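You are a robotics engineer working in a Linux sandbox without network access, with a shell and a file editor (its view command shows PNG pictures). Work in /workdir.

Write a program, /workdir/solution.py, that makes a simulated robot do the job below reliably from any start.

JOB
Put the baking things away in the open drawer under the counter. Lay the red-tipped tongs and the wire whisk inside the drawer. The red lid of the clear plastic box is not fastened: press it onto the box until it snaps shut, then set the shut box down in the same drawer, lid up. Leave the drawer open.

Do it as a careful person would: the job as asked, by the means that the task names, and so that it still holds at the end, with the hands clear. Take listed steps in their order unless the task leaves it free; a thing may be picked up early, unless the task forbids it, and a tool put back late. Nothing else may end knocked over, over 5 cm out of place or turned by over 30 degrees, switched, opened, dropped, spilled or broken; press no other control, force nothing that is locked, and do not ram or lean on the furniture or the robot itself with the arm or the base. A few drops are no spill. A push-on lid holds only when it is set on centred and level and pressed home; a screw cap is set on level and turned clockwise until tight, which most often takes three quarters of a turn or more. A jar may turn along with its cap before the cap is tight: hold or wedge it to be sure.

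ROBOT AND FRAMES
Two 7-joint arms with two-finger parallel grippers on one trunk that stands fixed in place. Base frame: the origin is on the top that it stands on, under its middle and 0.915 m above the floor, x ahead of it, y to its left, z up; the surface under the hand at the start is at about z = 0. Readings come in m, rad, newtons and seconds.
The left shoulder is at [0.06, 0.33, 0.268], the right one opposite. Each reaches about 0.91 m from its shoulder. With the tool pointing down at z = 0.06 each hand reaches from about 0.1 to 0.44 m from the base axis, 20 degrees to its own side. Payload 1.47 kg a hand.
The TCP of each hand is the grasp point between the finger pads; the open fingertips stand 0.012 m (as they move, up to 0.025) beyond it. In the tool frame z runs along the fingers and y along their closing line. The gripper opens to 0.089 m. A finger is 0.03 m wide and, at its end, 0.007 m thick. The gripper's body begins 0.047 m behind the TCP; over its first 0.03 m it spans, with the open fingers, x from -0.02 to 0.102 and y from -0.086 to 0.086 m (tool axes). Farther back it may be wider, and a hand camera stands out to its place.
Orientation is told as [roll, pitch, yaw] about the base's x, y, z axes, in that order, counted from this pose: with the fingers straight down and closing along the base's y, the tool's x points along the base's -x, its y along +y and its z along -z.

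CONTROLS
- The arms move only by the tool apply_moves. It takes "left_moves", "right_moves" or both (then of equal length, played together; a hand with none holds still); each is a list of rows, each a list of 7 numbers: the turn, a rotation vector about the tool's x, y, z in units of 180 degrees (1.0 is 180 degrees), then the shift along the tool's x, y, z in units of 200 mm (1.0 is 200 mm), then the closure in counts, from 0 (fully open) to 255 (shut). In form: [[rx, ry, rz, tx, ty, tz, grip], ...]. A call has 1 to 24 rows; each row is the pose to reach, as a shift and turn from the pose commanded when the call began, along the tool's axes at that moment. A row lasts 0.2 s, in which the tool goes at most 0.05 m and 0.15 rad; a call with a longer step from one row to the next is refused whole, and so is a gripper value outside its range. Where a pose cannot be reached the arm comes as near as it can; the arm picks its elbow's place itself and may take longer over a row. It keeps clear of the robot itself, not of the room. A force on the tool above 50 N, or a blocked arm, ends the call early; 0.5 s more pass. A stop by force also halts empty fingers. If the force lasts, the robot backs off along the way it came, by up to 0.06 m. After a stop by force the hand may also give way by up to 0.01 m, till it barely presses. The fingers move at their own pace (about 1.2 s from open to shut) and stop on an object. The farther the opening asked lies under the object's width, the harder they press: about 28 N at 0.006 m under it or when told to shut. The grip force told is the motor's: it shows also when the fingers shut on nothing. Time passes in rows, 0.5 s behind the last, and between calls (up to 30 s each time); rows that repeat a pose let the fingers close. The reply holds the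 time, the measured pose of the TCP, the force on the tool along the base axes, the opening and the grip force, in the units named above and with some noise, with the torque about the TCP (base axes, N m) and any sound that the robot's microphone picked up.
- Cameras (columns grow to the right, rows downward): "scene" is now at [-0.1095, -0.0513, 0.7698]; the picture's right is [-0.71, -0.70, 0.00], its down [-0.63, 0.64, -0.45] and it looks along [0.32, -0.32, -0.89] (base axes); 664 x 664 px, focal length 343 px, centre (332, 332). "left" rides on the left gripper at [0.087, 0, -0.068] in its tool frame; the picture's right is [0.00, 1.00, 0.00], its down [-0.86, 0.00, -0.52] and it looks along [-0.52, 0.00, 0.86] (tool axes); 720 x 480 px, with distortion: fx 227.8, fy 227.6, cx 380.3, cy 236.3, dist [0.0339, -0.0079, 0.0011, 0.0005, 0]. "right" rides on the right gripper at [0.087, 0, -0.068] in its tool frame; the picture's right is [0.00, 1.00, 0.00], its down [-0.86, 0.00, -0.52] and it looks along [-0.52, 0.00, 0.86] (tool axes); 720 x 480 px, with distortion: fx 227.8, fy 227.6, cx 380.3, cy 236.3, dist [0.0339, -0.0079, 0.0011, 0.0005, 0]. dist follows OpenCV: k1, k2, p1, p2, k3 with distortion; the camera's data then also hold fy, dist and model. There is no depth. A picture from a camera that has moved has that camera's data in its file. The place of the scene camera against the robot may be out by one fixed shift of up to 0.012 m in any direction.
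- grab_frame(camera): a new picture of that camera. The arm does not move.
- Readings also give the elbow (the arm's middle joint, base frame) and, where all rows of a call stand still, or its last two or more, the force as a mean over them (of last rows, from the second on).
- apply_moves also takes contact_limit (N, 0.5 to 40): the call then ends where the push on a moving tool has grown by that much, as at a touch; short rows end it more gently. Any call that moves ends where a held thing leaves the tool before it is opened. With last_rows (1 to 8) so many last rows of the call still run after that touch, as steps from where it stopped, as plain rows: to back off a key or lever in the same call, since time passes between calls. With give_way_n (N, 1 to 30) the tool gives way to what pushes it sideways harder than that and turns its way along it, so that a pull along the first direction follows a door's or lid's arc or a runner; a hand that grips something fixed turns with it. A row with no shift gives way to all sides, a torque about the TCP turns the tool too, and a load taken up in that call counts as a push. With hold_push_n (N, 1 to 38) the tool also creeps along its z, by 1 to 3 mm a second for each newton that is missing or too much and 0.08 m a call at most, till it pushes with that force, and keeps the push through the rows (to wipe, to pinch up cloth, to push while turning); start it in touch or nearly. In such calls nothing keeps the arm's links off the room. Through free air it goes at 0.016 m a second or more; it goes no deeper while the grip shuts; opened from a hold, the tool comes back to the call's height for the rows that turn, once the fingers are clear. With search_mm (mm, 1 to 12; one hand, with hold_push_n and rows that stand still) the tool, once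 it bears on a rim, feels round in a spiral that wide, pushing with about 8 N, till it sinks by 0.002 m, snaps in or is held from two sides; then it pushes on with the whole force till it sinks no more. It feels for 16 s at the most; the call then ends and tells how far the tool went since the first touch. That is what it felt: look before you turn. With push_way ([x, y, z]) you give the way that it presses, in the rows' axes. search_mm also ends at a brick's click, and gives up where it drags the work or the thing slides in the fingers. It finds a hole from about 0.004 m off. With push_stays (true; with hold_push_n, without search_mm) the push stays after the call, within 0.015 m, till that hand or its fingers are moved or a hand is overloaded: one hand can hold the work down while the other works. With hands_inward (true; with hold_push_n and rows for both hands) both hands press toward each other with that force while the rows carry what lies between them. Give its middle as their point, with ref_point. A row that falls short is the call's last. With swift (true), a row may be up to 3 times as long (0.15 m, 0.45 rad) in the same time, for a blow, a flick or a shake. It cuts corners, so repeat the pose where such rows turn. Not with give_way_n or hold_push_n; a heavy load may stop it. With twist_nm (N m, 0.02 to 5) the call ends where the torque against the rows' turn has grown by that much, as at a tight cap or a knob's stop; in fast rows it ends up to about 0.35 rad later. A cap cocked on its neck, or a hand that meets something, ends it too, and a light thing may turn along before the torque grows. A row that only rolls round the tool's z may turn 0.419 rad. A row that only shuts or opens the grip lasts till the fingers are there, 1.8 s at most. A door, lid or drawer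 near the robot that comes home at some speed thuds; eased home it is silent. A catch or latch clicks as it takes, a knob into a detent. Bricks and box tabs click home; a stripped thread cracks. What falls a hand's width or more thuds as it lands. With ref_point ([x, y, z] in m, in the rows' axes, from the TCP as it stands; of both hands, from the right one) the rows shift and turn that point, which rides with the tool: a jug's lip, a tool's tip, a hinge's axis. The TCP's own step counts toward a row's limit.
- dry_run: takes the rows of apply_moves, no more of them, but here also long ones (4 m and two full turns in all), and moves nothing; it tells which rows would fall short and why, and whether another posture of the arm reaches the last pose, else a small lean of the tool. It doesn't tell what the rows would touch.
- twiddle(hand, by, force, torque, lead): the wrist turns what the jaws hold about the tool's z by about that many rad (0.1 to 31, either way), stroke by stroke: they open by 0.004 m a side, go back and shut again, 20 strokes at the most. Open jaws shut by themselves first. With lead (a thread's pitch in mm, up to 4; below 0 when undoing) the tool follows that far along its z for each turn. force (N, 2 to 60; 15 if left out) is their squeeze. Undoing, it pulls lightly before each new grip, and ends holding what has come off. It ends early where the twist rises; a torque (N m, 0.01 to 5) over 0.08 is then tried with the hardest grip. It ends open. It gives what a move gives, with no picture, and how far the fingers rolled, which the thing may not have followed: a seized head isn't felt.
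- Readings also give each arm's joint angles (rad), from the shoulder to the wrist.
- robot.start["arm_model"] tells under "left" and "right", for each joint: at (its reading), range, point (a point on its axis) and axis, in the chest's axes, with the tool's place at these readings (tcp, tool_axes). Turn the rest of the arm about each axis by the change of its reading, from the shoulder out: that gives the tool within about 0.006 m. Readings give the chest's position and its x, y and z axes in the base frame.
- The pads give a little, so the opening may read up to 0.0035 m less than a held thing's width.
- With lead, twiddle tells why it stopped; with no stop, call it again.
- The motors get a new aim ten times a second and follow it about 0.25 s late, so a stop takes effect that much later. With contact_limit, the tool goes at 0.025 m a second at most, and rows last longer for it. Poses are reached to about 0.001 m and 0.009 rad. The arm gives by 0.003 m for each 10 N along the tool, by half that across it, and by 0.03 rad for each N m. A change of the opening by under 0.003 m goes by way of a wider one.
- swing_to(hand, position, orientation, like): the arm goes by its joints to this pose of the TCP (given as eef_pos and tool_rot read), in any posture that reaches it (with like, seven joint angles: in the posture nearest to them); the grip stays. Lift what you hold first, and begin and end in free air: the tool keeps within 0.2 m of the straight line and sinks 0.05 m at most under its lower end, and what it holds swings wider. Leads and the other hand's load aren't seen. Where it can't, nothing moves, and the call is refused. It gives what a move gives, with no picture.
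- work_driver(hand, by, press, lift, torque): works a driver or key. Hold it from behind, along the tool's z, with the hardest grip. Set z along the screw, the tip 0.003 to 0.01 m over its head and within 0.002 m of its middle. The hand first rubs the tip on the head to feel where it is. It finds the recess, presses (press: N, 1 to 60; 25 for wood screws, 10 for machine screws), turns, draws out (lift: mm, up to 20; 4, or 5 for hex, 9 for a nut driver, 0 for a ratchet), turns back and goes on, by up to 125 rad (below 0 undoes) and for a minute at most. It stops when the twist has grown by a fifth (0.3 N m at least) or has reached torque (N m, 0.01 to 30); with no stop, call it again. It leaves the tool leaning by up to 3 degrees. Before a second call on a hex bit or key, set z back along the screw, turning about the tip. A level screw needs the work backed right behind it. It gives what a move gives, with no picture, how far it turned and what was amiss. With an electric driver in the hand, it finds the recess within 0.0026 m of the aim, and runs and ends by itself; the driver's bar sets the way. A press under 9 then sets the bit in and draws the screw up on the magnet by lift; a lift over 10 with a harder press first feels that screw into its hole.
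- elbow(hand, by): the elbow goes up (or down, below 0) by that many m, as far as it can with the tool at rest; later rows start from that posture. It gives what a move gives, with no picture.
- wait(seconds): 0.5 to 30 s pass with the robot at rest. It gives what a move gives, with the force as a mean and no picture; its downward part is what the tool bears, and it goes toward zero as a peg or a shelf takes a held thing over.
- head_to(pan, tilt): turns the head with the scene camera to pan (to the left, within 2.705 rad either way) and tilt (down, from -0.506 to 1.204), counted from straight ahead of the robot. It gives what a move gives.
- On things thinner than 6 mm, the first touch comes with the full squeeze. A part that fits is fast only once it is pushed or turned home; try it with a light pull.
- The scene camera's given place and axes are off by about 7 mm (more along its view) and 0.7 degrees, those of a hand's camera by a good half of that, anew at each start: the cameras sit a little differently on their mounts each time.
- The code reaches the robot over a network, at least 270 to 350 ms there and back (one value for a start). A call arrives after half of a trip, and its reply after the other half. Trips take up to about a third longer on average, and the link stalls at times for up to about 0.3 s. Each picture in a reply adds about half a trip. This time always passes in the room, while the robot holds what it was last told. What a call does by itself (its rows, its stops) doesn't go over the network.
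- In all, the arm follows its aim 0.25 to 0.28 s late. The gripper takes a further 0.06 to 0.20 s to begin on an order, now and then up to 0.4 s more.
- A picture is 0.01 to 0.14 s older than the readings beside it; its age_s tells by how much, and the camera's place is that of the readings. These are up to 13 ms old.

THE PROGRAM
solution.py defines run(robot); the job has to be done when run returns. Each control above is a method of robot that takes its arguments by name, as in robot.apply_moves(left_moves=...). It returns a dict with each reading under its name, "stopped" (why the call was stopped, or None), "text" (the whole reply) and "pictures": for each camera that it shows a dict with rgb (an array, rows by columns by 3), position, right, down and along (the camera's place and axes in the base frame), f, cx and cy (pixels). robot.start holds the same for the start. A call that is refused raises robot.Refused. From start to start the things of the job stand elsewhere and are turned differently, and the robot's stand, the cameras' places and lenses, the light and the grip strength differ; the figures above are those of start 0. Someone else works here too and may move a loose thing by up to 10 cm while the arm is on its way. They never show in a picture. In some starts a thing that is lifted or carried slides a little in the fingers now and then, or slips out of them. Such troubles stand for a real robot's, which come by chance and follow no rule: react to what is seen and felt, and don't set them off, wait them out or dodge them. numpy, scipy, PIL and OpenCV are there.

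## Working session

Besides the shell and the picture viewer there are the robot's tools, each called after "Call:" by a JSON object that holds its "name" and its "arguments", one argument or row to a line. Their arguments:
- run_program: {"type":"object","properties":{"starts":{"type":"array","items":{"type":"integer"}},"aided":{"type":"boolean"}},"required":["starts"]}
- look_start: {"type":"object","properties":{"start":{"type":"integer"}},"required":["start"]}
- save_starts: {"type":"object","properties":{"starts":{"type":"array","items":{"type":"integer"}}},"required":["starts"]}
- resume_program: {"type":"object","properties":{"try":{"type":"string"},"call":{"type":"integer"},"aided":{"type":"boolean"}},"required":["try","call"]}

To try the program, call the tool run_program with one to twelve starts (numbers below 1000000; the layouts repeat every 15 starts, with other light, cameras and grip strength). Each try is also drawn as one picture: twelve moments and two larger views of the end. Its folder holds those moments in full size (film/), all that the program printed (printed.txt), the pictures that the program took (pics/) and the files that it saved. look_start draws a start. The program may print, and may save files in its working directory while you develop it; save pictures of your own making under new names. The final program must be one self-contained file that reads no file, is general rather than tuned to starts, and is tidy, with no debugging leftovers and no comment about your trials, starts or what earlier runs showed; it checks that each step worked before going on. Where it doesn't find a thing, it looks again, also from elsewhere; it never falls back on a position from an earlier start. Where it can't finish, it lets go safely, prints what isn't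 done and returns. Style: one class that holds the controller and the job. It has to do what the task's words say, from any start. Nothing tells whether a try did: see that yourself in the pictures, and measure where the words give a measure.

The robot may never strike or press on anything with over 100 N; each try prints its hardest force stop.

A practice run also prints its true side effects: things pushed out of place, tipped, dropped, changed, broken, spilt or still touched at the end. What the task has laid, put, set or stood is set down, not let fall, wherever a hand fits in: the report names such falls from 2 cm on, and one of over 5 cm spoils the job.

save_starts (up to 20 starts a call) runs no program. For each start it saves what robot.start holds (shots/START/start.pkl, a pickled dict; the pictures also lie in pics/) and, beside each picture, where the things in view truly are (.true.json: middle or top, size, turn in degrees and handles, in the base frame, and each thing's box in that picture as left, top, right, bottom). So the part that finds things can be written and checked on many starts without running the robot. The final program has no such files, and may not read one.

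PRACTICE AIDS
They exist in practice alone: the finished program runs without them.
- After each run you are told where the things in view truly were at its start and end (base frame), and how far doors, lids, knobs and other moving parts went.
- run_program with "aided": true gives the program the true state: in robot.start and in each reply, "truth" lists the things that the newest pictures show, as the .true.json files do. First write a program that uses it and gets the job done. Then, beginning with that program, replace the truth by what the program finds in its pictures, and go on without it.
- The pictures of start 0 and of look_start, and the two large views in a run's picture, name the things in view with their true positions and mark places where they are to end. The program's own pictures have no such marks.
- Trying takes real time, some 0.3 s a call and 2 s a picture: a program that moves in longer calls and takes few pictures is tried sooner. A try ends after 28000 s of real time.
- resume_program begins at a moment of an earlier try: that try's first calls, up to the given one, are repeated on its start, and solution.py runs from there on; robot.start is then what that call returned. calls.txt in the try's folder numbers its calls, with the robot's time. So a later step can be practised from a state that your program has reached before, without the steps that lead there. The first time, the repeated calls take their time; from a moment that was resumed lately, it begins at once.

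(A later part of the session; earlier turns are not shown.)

Call:
{"name": "run_program", "arguments": {
  "starts": [1005,1006,1007,1008,1009,1010,1011,1012,1013,1014,1015,1016],
  "aided": false
}}

```text
start 1005: the program ran to its end; ended at 203 s after 95 calls; force stops 0; side effects: none; picture: runs/018_start1005/film.png
truly, at the start (base frame, m): tongs middle [0.16, -0.687, 0.015], turned -167.0 degrees; narrow cupboard drawer inside top [0.462, -0.46, -0.156], turned 90.0 degrees; whisk middle [-0.007, -0.492, 0.027], turned -155.0 degrees; food box middle [0.22, -0.02, 0.03], turned 90.0 degrees; lid middle [0.22, -0.02, 0.061], turned 90.0 degrees; black slotted spoon middle [-0.1, -0.805, 0.015], turned -90.0 degrees; blender power key middle [-0.231, -0.7, 0.096], slid to -0.0 (shut 0.0, open 0.002); blender pulse key middle [-0.231, -0.64, 0.096], slid to -0.0 (shut 0.0, open 0.002); browning dial middle [-0.228, -0.862, 0.049], turned to 100.0 degrees (shut 0.0, open 240.0); open bag of shredded cheese middle [-0.185, -0.988, 0.095], turned 88.0 degrees; blender jar middle [-0.331, -0.645, 0.257], turned 90.0 degrees; blender base middle [-0.297, -0.67, 0.082], turned 90.0 degrees; teal cutting mat middle [-0.297, -0.645, 0.001], turned 90.0 degrees
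truly, at the end (base frame, m): tongs middle [0.468, -0.589, -0.141], turned -180.0 degrees; narrow cupboard drawer inside top [0.462, -0.46, -0.156], turned 90.0 degrees; whisk middle [0.609, -0.423, -0.13], turned 102.0 degrees; lid middle [0.407, -0.359, -0.097], turned 130.0 degrees; narrow cupboard drawer middle [0.528, -0.46, -0.137], slid to 0.475 (shut 0.0, open 0.475)
truly, parts that move: blender power key slides from 0 (shut) to 2 (open) mm: -0 at the start, -0 to -0 on the way, -0 at the end; blender pulse key slides from 0 (shut) to 2 (open) mm: -0 at the start, -0 to -0 on the way, -0 at the end; browning dial turns from 0 (shut) to 240 (open) degrees: 100 at the start, 100 to 100 on the way, 100 at the end; narrow cupboard drawer slides from 0 (shut) to 475 (open) mm: 475 at the start, 475 to 475 on the way, 475 at the end; narrow cupboard door turns from 0 (shut) to 108 (open) degrees: 0 at the start, 0 to 0 on the way, 0 at the end; left wide cupboard door turns from 0 (shut) to 108 (open) degrees: 0 at the start, 0 to 0 on the way, 0 at the end

start 1006: the program ran to its end; ended at 204 s after 95 calls; force stops 0; side effects: none; picture: runs/018_start1006/film.png
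truly, at the start (base frame, m): tongs middle [0.101, -0.631, 0.015], turned -6.0 degrees; narrow cupboard drawer inside top [0.462, -0.46, -0.156], turned 90.0 degrees; whisk middle [0.11, -0.888, 0.027], turned -50.0 degrees; food box middle [0.22, -0.02, 0.03], turned 90.0 degrees; black slotted spoon middle [-0.1, -0.805, 0.015], turned -90.0 degrees; blender power key middle [-0.231, -0.7, 0.096], slid to -0.0 (shut 0.0, open 0.002); lid middle [0.22, -0.02, 0.061], turned 90.0 degrees; blender pulse key middle [-0.231, -0.64, 0.096], slid to -0.0 (shut 0.0, open 0.002); browning dial middle [-0.229, -0.862, 0.049], turned to 100.0 degrees (shut 0.0, open 240.0); blender jar middle [-0.331, -0.645, 0.257], turned 90.0 degrees; open bag of shredded cheese middle [-0.186, -0.988, 0.095], turned 88.0 degrees; blender base middle [-0.297, -0.67, 0.082], turned 90.0 degrees
truly, at the end (base frame, m): tongs middle [0.47, -0.586, -0.141], turned -178.0 degrees; narrow cupboard drawer inside top [0.462, -0.46, -0.156], turned 90.0 degrees; whisk middle [0.613, -0.422, -0.13], turned 101.0 degrees; lid middle [0.41, -0.357, -0.097], turned 130.0 degrees; narrow cupboard drawer middle [0.527, -0.46, -0.137], slid to 0.475 (shut 0.0, open 0.475)
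truly, parts that move: blender power key slides from 0 (shut) to 2 (open) mm: -0 at the start, -0 to -0 on the way, -0 at the end; blender pulse key slides from 0 (shut) to 2 (open) mm: -0 at the start, -0 to -0 on the way, -0 at the end; browning dial turns from 0 (shut) to 240 (open) degrees: 100 at the start, 100 to 100 on the way, 100 at the end; narrow cupboard drawer slides from 0 (shut) to 475 (open) mm: 475 at the start, 475 to 475 on the way, 475 at the end; narrow cupboard door turns from 0 (shut) to 108 (open) degrees: 0 at the start, 0 to 0 on the way, 0 at the end; top drawer slides from 0 (shut) to 475 (open) mm: 0 at the start, 0 to 0 on the way, 0 at the end; toaster lever slides from 0 (shut) to 58 (open) mm: -0 at the start, -0 to -0 on the way, -0 at the end; left wide cupboard door turns from 0 (shut) to 108 (open) degrees: 0 at the start, 0 to 0 on the way, 0 at the end

start 1007: the program ran to its end; ended at 204 s after 94 calls; force stops 0; side effects: none; picture: runs/018_start1007/film.png
truly, at the start (base frame, m): tongs middle [-0.033, -0.556, 0.015], turned -14.0 degrees; narrow cupboard drawer inside top [0.462, -0.46, -0.156], turned 90.0 degrees; whisk middle [0.095, -0.663, 0.027], turned -180.0 degrees; food box middle [0.22, -0.02, 0.03], turned 90.0 degrees; lid middle [0.22, -0.02, 0.061], turned 90.0 degrees
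truly, at the end (base frame, m): tongs middle [0.471, -0.589, -0.141], turned 180.0 degrees; narrow cupboard drawer inside top [0.462, -0.46, -0.156], turned 90.0 degrees; whisk middle [0.615, -0.425, -0.13], turned 102.0 degrees; lid middle [0.413, -0.359, -0.096], turned 130.0 degrees; narrow cupboard drawer middle [0.528, -0.46, -0.137], slid to 0.475 (shut 0.0, open 0.475)
truly, parts that move: blender power key slides from 0 (shut) to 2 (open) mm: -0 at the start, -0 to -0 on the way, -0 at the end; blender pulse key slides from 0 (shut) to 2 (open) mm: -0 at the start, -0 to -0 on the way, -0 at the end; browning dial turns from 0 (shut) to 240 (open) degrees: 100 at the start, 100 to 100 on the way, 100 at the end; toaster lever slides from 0 (shut) to 58 (open) mm: -0 at the start, -0 to -0 on the way, -0 at the end; narrow cupboard drawer slides from 0 (shut) to 475 (open) mm: 475 at the start, 475 to 475 on the way, 475 at the end; narrow cupboard door turns from 0 (shut) to 108 (open) degrees: 0 at the start, 0 to 0 on the way, 0 at the end; left wide cupboard door turns from 0 (shut) to 108 (open) degrees: 0 at the start, 0 to 0 on the way, 0 at the end

start 1008: the program ran to its end; ended at 211 s after 103 calls; force stops 0; side effects: none; picture: runs/018_start1008/film.png
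truly, at the start (base frame, m): tongs middle [0.091, -0.503, 0.015], turned -170.0 degrees; narrow cupboard drawer inside top [0.462, -0.46, -0.156], turned 90.0 degrees; whisk middle [0.113, -0.848, 0.027], turned -119.0 degrees; food box middle [0.22, -0.02, 0.03], turned 90.0 degrees; black slotted spoon middle [-0.1, -0.805, 0.015], turned -90.0 degrees; blender power key middle [-0.231, -0.7, 0.096], slid to -0.0 (shut 0.0, open 0.002); blender pulse key middle [-0.231, -0.64, 0.096], slid to -0.0 (shut 0.0, open 0.002); lid middle [0.22, -0.02, 0.061], turned 90.0 degrees; blender jar middle [-0.331, -0.645, 0.257], turned 90.0 degrees; browning dial middle [-0.228, -0.862, 0.049], turned to 100.0 degrees (shut 0.0, open 240.0); open bag of shredded cheese middle [-0.185, -0.988, 0.095], turned 88.0 degrees
truly, at the end (base frame, m): tongs middle [0.47, -0.586, -0.141], turned -179.0 degrees; narrow cupboard drawer inside top [0.462, -0.46, -0.156], turned 90.0 degrees; whisk middle [0.616, -0.423, -0.13], turned 102.0 degrees; lid middle [0.413, -0.357, -0.097], turned 130.0 degrees; narrow cupboard drawer middle [0.528, -0.46, -0.137], slid to 0.475 (shut 0.0, open 0.475)
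truly, parts that move: blender power key slides from 0 (shut) to 2 (open) mm: -0 at the start, -0 to -0 on the way, -0 at the end; blender pulse key slides from 0 (shut) to 2 (open) mm: -0 at the start, -0 to -0 on the way, -0 at the end; browning dial turns from 0 (shut) to 240 (open) degrees: 100 at the start, 100 to 100 on the way, 100 at the end; narrow cupboard drawer slides from 0 (shut) to 475 (open) mm: 475 at the start, 475 to 475 on the way, 475 at the end; narrow cupboard door turns from 0 (shut) to 108 (open) degrees: 0 at the start, 0 to 0 on the way, 0 at the end; top drawer slides from 0 (shut) to 475 (open) mm: 0 at the start, 0 to 0 on the way, 0 at the end; left wide cupboard door turns from 0 (shut) to 108 (open) degrees: 0 at the start, 0 to 0 on the way, 0 at the end

start 1009: the program ran to its end; ended at 214 s after 95 calls; force stops 0; side effects: none; picture: runs/018_start1009/film.png
truly, at the start (base frame, m): tongs middle [-0.049, -0.502, 0.015], turned 157.0 degrees; narrow cupboard drawer inside top [0.412, -0.46, -0.156], turned 90.0 degrees; whisk middle [0.119, -0.773, 0.027], turned -9.0 degrees; food box middle [0.17, -0.02, 0.03], turned 90.0 degrees; lid middle [0.17, -0.02, 0.061], turned 90.0 degrees; narrow cupboard drawer middle [0.477, -0.46, -0.137], slid to 0.475 (shut 0.0, open 0.475)
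truly, at the end (base frame, m): tongs middle [0.42, -0.589, -0.141], turned 179.0 degrees; narrow cupboard drawer inside top [0.412, -0.46, -0.156], turned 90.0 degrees; whisk middle [0.562, -0.422, -0.13], turned 102.0 degrees; lid middle [0.362, -0.361, -0.097], turned 130.0 degrees; narrow cupboard drawer middle [0.477, -0.46, -0.137], slid to 0.475 (shut 0.0, open 0.475)
truly, parts that move: narrow cupboard drawer slides from 0 (shut) to 475 (open) mm: 475 at the start, 475 to 475 on the way, 475 at the end; blender pulse key slides from 0 (shut) to 2 (open) mm: -0 at the start, -0 to -0 on the way, -0 at the end; blender power key slides from 0 (shut) to 2 (open) mm: -0 at the start, -0 to -0 on the way, -0 at the end; browning dial turns from 0 (shut) to 240 (open) degrees: 100 at the start, 100 to 100 on the way, 100 at the end; top drawer slides from 0 (shut) to 475 (open) mm: 0 at the start, 0 to 0 on the way, 0 at the end; left wide cupboard door turns from 0 (shut) to 108 (open) degrees: 0 at the start, 0 to 0 on the way, 0 at the end; narrow cupboard door turns from 0 (shut) to 108 (open) degrees: 0 at the start, 0 to 0 on the way, 0 at the end

start 1010: the program ran to its end; ended at 203 s after 95 calls; force stops 0; side effects: none; picture: runs/018_start1010/film.png
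truly, at the start (base frame, m): tongs middle [0.177, -0.443, 0.015], turned -166.0 degrees; narrow cupboard drawer inside top [0.462, -0.46, -0.156], turned 90.0 degrees; whisk middle [0.215, -0.855, 0.027], turned -55.0 degrees; food box middle [0.22, -0.02, 0.03], turned 90.0 degrees; lid middle [0.22, -0.02, 0.061], turned 90.0 degrees; black slotted spoon middle [-0.1, -0.805, 0.015], turned -90.0 degrees; blender power key middle [-0.231, -0.7, 0.096], slid to -0.0 (shut 0.0, open 0.002); blender pulse key middle [-0.231, -0.64, 0.096], slid to -0.0 (shut 0.0, open 0.002); blender jar middle [-0.331, -0.645, 0.257], turned 90.0 degrees; browning dial middle [-0.229, -0.862, 0.049], turned to 100.0 degrees (shut 0.0, open 240.0); open bag of shredded cheese middle [-0.186, -0.988, 0.095], turned 88.0 degrees
truly, at the end (base frame, m): tongs middle [0.468, -0.585, -0.141], turned 179.0 degrees; narrow cupboard drawer inside top [0.462, -0.46, -0.156], turned 90.0 degrees; whisk middle [0.609, -0.417, -0.13], turned 101.0 degrees; lid middle [0.408, -0.355, -0.096], turned 130.0 degrees; narrow cupboard drawer middle [0.527, -0.46, -0.137], slid to 0.475 (shut 0.0, open 0.475)
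truly, parts that move: blender power key slides from 0 (shut) to 2 (open) mm: -0 at the start, -0 to -0 on the way, -0 at the end; blender pulse key slides from 0 (shut) to 2 (open) mm: -0 at the start, -0 to -0 on the way, -0 at the end; browning dial turns from 0 (shut) to 240 (open) degrees: 100 at the start, 100 to 100 on the way, 100 at the end; narrow cupboard drawer slides from 0 (shut) to 475 (open) mm: 475 at the start, 475 to 475 on the way, 475 at the end; narrow cupboard door turns from 0 (shut) to 108 (open) degrees: 0 at the start, 0 to 0 on the way, 0 at the end; top drawer slides from 0 (shut) to 475 (open) mm: 0 at the start, 0 to 0 on the way, 0 at the end; left wide cupboard door turns from 0 (shut) to 108 (open) degrees: 0 at the start, 0 to 0 on the way, 0 at the end

start 1011: the program ran to its end; ended at 288 s after 140 calls; force stops 0; side effects: none; picture: runs/018_start1011/film.png
truly, at the start (base frame, m): tongs middle [0.032, -0.535, 0.015], turned 37.0 degrees; narrow cupboard drawer inside top [0.412, -0.46, -0.156], turned 90.0 degrees; whisk middle [0.118, -0.861, 0.027], turned 162.0 degrees; food box middle [0.17, -0.02, 0.03], turned 90.0 degrees; lid middle [0.17, -0.02, 0.061], turned 90.0 degrees; black slotted spoon middle [-0.15, -0.805, 0.015], turned -90.0 degrees; blender power key middle [-0.281, -0.7, 0.096], slid to -0.0 (shut 0.0, open 0.002); blender pulse key middle [-0.281, -0.64, 0.096], slid to -0.0 (shut 0.0, open 0.002); browning dial middle [-0.279, -0.862, 0.049], turned to 100.0 degrees (shut 0.0, open 240.0)
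truly, at the end (base frame, m): tongs middle [0.419, -0.589, -0.141], turned -180.0 degrees; narrow cupboard drawer inside top [0.412, -0.46, -0.156], turned 90.0 degrees; whisk middle [0.56, -0.43, -0.13], turned 102.0 degrees; food box middle [0.358, -0.361, -0.126], turned 130.0 degrees; lid middle [0.358, -0.361, -0.097], turned 130.0 degrees; narrow cupboard drawer middle [0.477, -0.46, -0.137], slid to 0.475 (shut 0.0, open 0.475)
truly, parts that move: blender power key slides from 0 (shut) to 2 (open) mm: -0 at the start, -0 to -0 on the way, -0 at the end; blender pulse key slides from 0 (shut) to 2 (open) mm: -0 at the start, -0 to -0 on the way, -0 at the end; browning dial turns from 0 (shut) to 240 (open) degrees: 100 at the start, 100 to 100 on the way, 100 at the end; narrow cupboard drawer slides from 0 (shut) to 475 (open) mm: 475 at the start, 475 to 475 on the way, 475 at the end; narrow cupboard door turns from 0 (shut) to 108 (open) degrees: 0 at the start, 0 to 0 on the way, 0 at the end; top drawer slides from 0 (shut) to 475 (open) mm: 0 at the start, 0 to 0 on the way, 0 at the end; left wide cupboard door turns from 0 (shut) to 108 (open) degrees: 0 at the start, 0 to 0 on the way, 0 at the end
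Setback while trying to lay the tongs in the drawer: the tongs did not stay in place.
Setback while trying to lay the tongs in the drawer: the tongs slipped out of the fingers.
Setback while trying to lay the tongs in the drawer: the tongs slipped out of the fingers.

start 1012: the program ran to its end; ended at 243 s after 115 calls; force stops 0; side effects: none; picture: runs/018_start1012/film.png
truly, at the start (base frame, m): tongs middle [0.001, -0.481, 0.015], turned -169.0 degrees; narrow cupboard drawer inside top [0.462, -0.46, -0.156], turned 90.0 degrees; whisk middle [0.114, -0.696, 0.027], turned 75.0 degrees; food box middle [0.22, -0.02, 0.03], turned 90.0 degrees; lid middle [0.22, -0.02, 0.061], turned 90.0 degrees
truly, at the end (base frame, m): tongs middle [0.473, -0.589, -0.141], turned -179.0 degrees; narrow cupboard drawer inside top [0.462, -0.46, -0.156], turned 90.0 degrees; whisk middle [0.617, -0.431, -0.131], turned 105.0 degrees; lid middle [0.413, -0.358, -0.097], turned 130.0 degrees; narrow cupboard drawer middle [0.527, -0.46, -0.137], slid to 0.475 (shut 0.0, open 0.475)
truly, parts that move: blender power key slides from 0 (shut) to 2 (open) mm: -0 at the start, -0 to -0 on the way, -0 at the end; blender pulse key slides from 0 (shut) to 2 (open) mm: -0 at the start, -0 to -0 on the way, -0 at the end; browning dial turns from 0 (shut) to 240 (open) degrees: 100 at the start, 100 to 100 on the way, 100 at the end; narrow cupboard drawer slides from 0 (shut) to 475 (open) mm: 475 at the start, 475 to 475 on the way, 475 at the end; narrow cupboard door turns from 0 (shut) to 108 (open) degrees: 0 at the start, 0 to 0 on the way, 0 at the end; left wide cupboard door turns from 0 (shut) to 108 (open) degrees: 0 at the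 start, 0 to 0 on the way, 0 at the end
Setback while trying to lay the whisk in the drawer: the whisk slipped out of the fingers.

start 1013: the program ran to its end; ended at 258 s after 112 calls; force stops 0; side effects: none; picture: runs/018_start1013/film.png
truly, at the start (base frame, m): tongs middle [0.073, -0.773, 0.015], turned -159.0 degrees; narrow cupboard drawer inside top [0.412, -0.46, -0.156], turned 90.0 degrees; whisk middle [0.113, -0.511, 0.027], turned -41.0 degrees; food box middle [0.17, -0.02, 0.03], turned 90.0 degrees; lid middle [0.17, -0.02, 0.061], turned 90.0 degrees
truly, at the end (base frame, m): tongs middle [0.418, -0.587, -0.141], turned -179.0 degrees; narrow cupboard drawer inside top [0.412, -0.46, -0.156], turned 90.0 degrees; whisk middle [0.561, -0.414, -0.13], turned 101.0 degrees; lid middle [0.361, -0.356, -0.097], turned 129.0 degrees; narrow cupboard drawer middle [0.478, -0.46, -0.137], slid to 0.475 (shut 0.0, open 0.475)
truly, parts that move: blender power key slides from 0 (shut) to 2 (open) mm: -0 at the start, -0 to -0 on the way, -0 at the end; blender pulse key slides from 0 (shut) to 2 (open) mm: -0 at the start, -0 to -0 on the way, -0 at the end; browning dial turns from 0 (shut) to 240 (open) degrees: 100 at the start, 100 to 100 on the way, 100 at the end; top drawer slides from 0 (shut) to 475 (open) mm: 0 at the start, 0 to 0 on the way, 0 at the end; narrow cupboard drawer slides from 0 (shut) to 475 (open) mm: 475 at the start, 475 to 475 on the way, 475 at the end; narrow cupboard door turns from 0 (shut) to 108 (open) degrees: 0 at the start, 0 to 0 on the way, 0 at the end; left wide cupboard door turns from 0 (shut) to 108 (open) degrees: 0 at the start, 0 to 0 on the way, 0 at the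 end
Setback while trying to lay the whisk in the drawer: the whisk slipped out of the fingers.

start 1014: the program ran to its end; ended at 281 s after 129 calls; force stops 0; side effects: none; picture: runs/018_start1014/film.png
truly, at the start (base frame, m): tongs middle [0.111, -0.504, 0.015], turned 5.0 degrees; narrow cupboard drawer inside top [0.462, -0.46, -0.156], turned 90.0 degrees; whisk middle [0.098, -0.855, 0.027], turned 150.0 degrees; food box middle [0.22, -0.02, 0.03], turned 90.0 degrees; lid middle [0.22, -0.02, 0.061], turned 90.0 degrees; black slotted spoon middle [-0.1, -0.805, 0.015], turned -90.0 degrees; blender power key middle [-0.231, -0.7, 0.096], slid to -0.0 (shut 0.0, open 0.002); blender pulse key middle [-0.231, -0.64, 0.096], slid to -0.0 (shut 0.0, open 0.002); browning dial middle [-0.229, -0.862, 0.049], turned to 100.0 degrees (shut 0.0, open 240.0); open bag of shredded cheese middle [-0.186, -0.988, 0.095], turned 88.0 degrees
truly, at the end (base frame, m): tongs middle [0.47, -0.592, -0.141], turned -174.0 degrees; narrow cupboard drawer inside top [0.462, -0.46, -0.156], turned 90.0 degrees; whisk middle [0.614, -0.431, -0.13], turned 101.0 degrees; lid middle [0.411, -0.357, -0.097], turned 129.0 degrees; narrow cupboard drawer middle [0.527, -0.46, -0.137], slid to 0.475 (shut 0.0, open 0.475)
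truly, parts that move: blender power key slides from 0 (shut) to 2 (open) mm: -0 at the start, -0 to -0 on the way, -0 at the end; blender pulse key slides from 0 (shut) to 2 (open) mm: -0 at the start, -0 to -0 on the way, -0 at the end; browning dial turns from 0 (shut) to 240 (open) degrees: 100 at the start, 100 to 100 on the way, 100 at the end; narrow cupboard drawer slides from 0 (shut) to 475 (open) mm: 475 at the start, 475 to 475 on the way, 475 at the end; top drawer slides from 0 (shut) to 475 (open) mm: 0 at the start, 0 to 0 on the way, 0 at the end; toaster lever slides from 0 (shut) to 58 (open) mm: -0 at the start, -0 to -0 on the way, -0 at the end; second drawer slides from 0 (shut) to 475 (open) mm: 0 at the start, 0 to 0 on the way, 0 at the end; left wide cupboard door turns from 0 (shut) to 108 (open) degrees: 0 at the start, 0 to 0 on the way, 0 at the end
Setback while trying to lay the tongs in the drawer: the tongs slipped out of the fingers.
Setback while trying to lay the tongs in the drawer: the tongs slipped out of the fingers.

start 1015: the program ran to its end; ended at 208 s after 95 calls; force stops 0; side effects: none; picture: runs/018_start1015/film.png
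truly, at the start (base frame, m): tongs middle [0.111, -0.544, 0.015], turned 166.0 degrees; narrow cupboard drawer inside top [0.462, -0.46, -0.156], turned 90.0 degrees; whisk middle [0.084, -0.882, 0.027], turned 116.0 degrees; food box middle [0.22, -0.02, 0.03], turned 90.0 degrees; lid middle [0.22, -0.02, 0.061], turned 90.0 degrees; black slotted spoon middle [-0.1, -0.805, 0.015], turned -90.0 degrees; blender power key middle [-0.231, -0.7, 0.096], slid to -0.0 (shut 0.0, open 0.002); blender pulse key middle [-0.231, -0.64, 0.096], slid to -0.0 (shut 0.0, open 0.002); blender jar middle [-0.331, -0.645, 0.257], turned 90.0 degrees; browning dial middle [-0.229, -0.862, 0.049], turned to 100.0 degrees (shut 0.0, open 240.0); open bag of shredded cheese middle [-0.186, -0.988, 0.095], turned 88.0 degrees
truly, at the end (base frame, m): tongs middle [0.469, -0.591, -0.141], turned 178.0 degrees; narrow cupboard drawer inside top [0.462, -0.46, -0.156], turned 90.0 degrees; whisk middle [0.615, -0.434, -0.13], turned 101.0 degrees; lid middle [0.414, -0.361, -0.096], turned 130.0 degrees; narrow cupboard drawer middle [0.527, -0.46, -0.137], slid to 0.475 (shut 0.0, open 0.475)
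truly, parts that move: blender power key slides from 0 (shut) to 2 (open) mm: -0 at the start, -0 to -0 on the way, -0 at the end; blender pulse key slides from 0 (shut) to 2 (open) mm: -0 at the start, -0 to -0 on the way, -0 at the end; browning dial turns from 0 (shut) to 240 (open) degrees: 100 at the start, 100 to 100 on the way, 100 at the end; narrow cupboard drawer slides from 0 (shut) to 475 (open) mm: 475 at the start, 475 to 475 on the way, 475 at the end; narrow cupboard door turns from 0 (shut) to 108 (open) degrees: 0 at the start, 0 to 0 on the way, 0 at the end; top drawer slides from 0 (shut) to 475 (open) mm: 0 at the start, 0 to 0 on the way, 0 at the end; toaster lever slides from 0 (shut) to 58 (open) mm: -0 at the start, -0 to -0 on the way, -0 at the end; left wide cupboard door turns from 0 (shut) to 108 (open) degrees: 0 at the start, 0 to 0 on the way, 0 at the end

start 1016: the program ran to its end; ended at 301 s after 146 calls; force stops 0; side effects: none; picture: runs/018_start1016/film.png
truly, at the start (base frame, m): tongs middle [0.025, -0.507, 0.015], turned -173.0 degrees; narrow cupboard drawer inside top [0.462, -0.46, -0.156], turned 90.0 degrees; whisk middle [0.095, -0.663, 0.027], turned 180.0 degrees; food box middle [0.22, -0.02, 0.03], turned 90.0 degrees; lid middle [0.22, -0.02, 0.061], turned 90.0 degrees; black slotted spoon middle [-0.1, -0.805, 0.015], turned -90.0 degrees; blender power key middle [-0.231, -0.7, 0.096], slid to -0.0 (shut 0.0, open 0.002); blender pulse key middle [-0.231, -0.64, 0.096], slid to -0.0 (shut 0.0, open 0.002); blender jar middle [-0.331, -0.645, 0.257], turned 90.0 degrees; browning dial middle [-0.229, -0.862, 0.049], turned to 100.0 degrees (shut 0.0, open 240.0); open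 bag of shredded cheese middle [-0.186, -0.988, 0.095], turned 88.0 degrees
truly, at the end (base frame, m): tongs middle [0.47, -0.56, -0.141], turned -180.0 degrees; narrow cupboard drawer inside top [0.462, -0.46, -0.156], turned 90.0 degrees; whisk middle [0.614, -0.425, -0.13], turned 102.0 degrees; lid middle [0.409, -0.359, -0.097], turned 130.0 degrees; narrow cupboard drawer middle [0.527, -0.46, -0.137], slid to 0.475 (shut 0.0, open 0.475)
truly, parts that move: blender power key slides from 0 (shut) to 2 (open) mm: -0 at the start, -0 to -0 on the way, -0 at the end; blender pulse key slides from 0 (shut) to 2 (open) mm: -0 at the start, -0 to -0 on the way, -0 at the end; browning dial turns from 0 (shut) to 240 (open) degrees: 100 at the start, 100 to 100 on the way, 100 at the end; narrow cupboard drawer slides from 0 (shut) to 475 (open) mm: 475 at the start, 475 to 475 on the way, 475 at the end; narrow cupboard door turns from 0 (shut) to 108 (open) degrees: 0 at the start, 0 to 0 on the way, 0 at the end; left wide cupboard door turns from 0 (shut) to 108 (open) degrees: 0 at the start, 0 to 0 on the way, 0 at the end
Setback while trying to lay the tongs in the drawer: the tongs did not stay in place.
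Setback while trying to lay the tongs in the drawer: the tongs slipped out of the fingers.
Setback while trying to lay the whisk in the drawer: the whisk slipped out of the fingers.
```

View /workdir/runs/018_start1016/film.png

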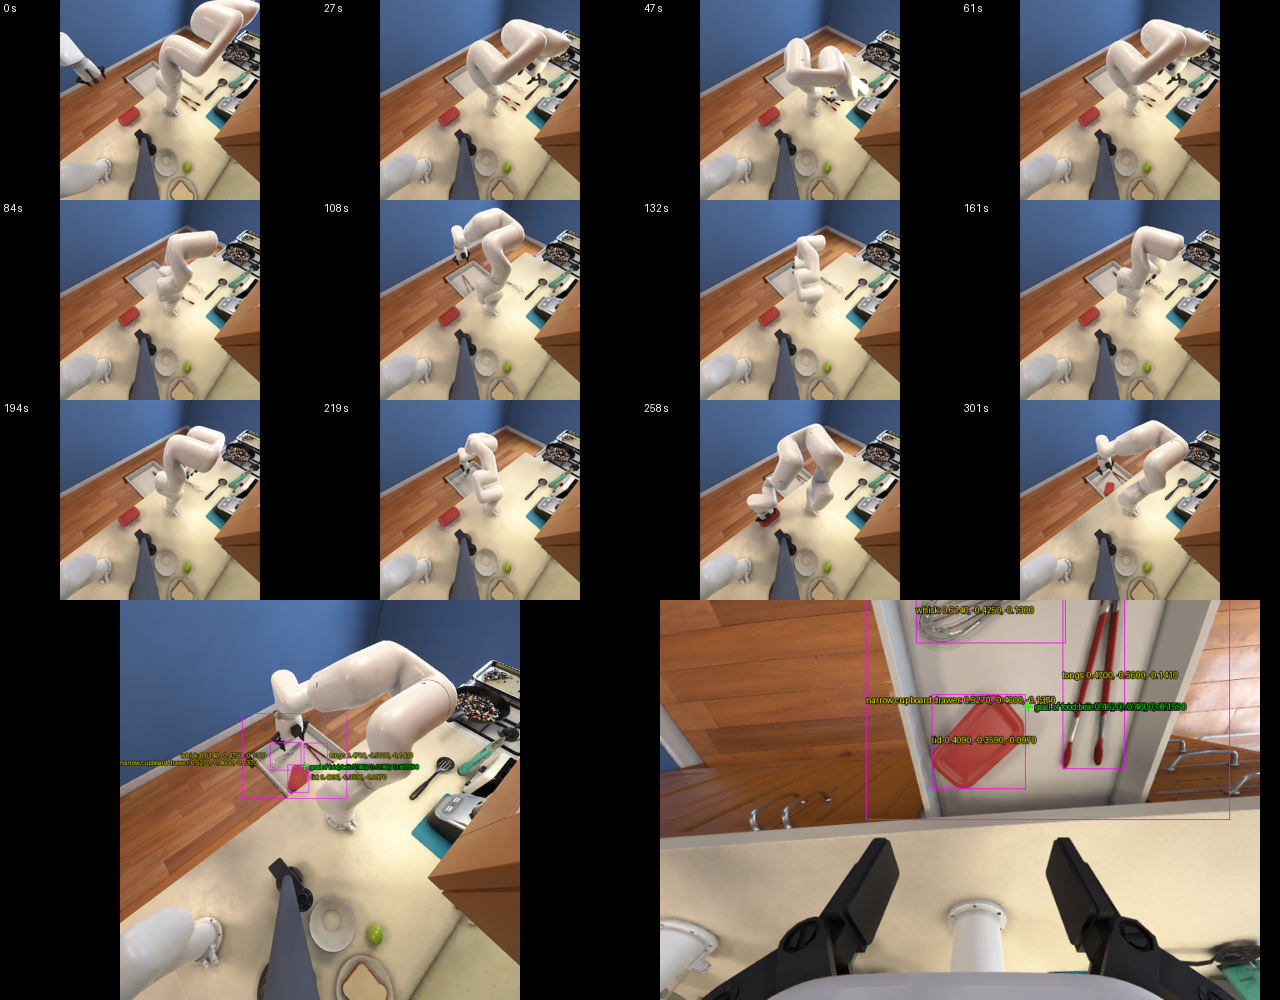

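```bash
cd /workdir/runs; ls 018_start1016 | head -20; head -5 018_start1016/calls.txt | cut -c1-250; for d in 018_start*; do echo "== $d snap:$(grep -c snap $d/calls.txt) thud:$(grep -c thud $d/calls.txt)"; grep -i "left the tool\|thud\|blocked\|crack" $d/calls.txt | cut -c1-220; done
```

```text
calls.txt
film
film.png
pics
printed.txt
solution.py
1 2.3 s swing_to
2 3.5 s swing_to
3 3.9 s grab_frame
4 8.3 s swing_to
5 8.7 s grab_frame
== 018_start1005 snap:0 thud:0
== 018_start1006 snap:0 thud:0
== 018_start1007 snap:0 thud:0
== 018_start1008 snap:0 thud:0
== 018_start1009 snap:0 thud:0
== 018_start1010 snap:0 thud:0
== 018_start1011 snap:0 thud:0
== 018_start1012 snap:0 thud:0
== 018_start1013 snap:0 thud:0
== 018_start1014 snap:0 thud:0
== 018_start1015 snap:0 thud:0
== 018_start1016 snap:0 thud:0
```

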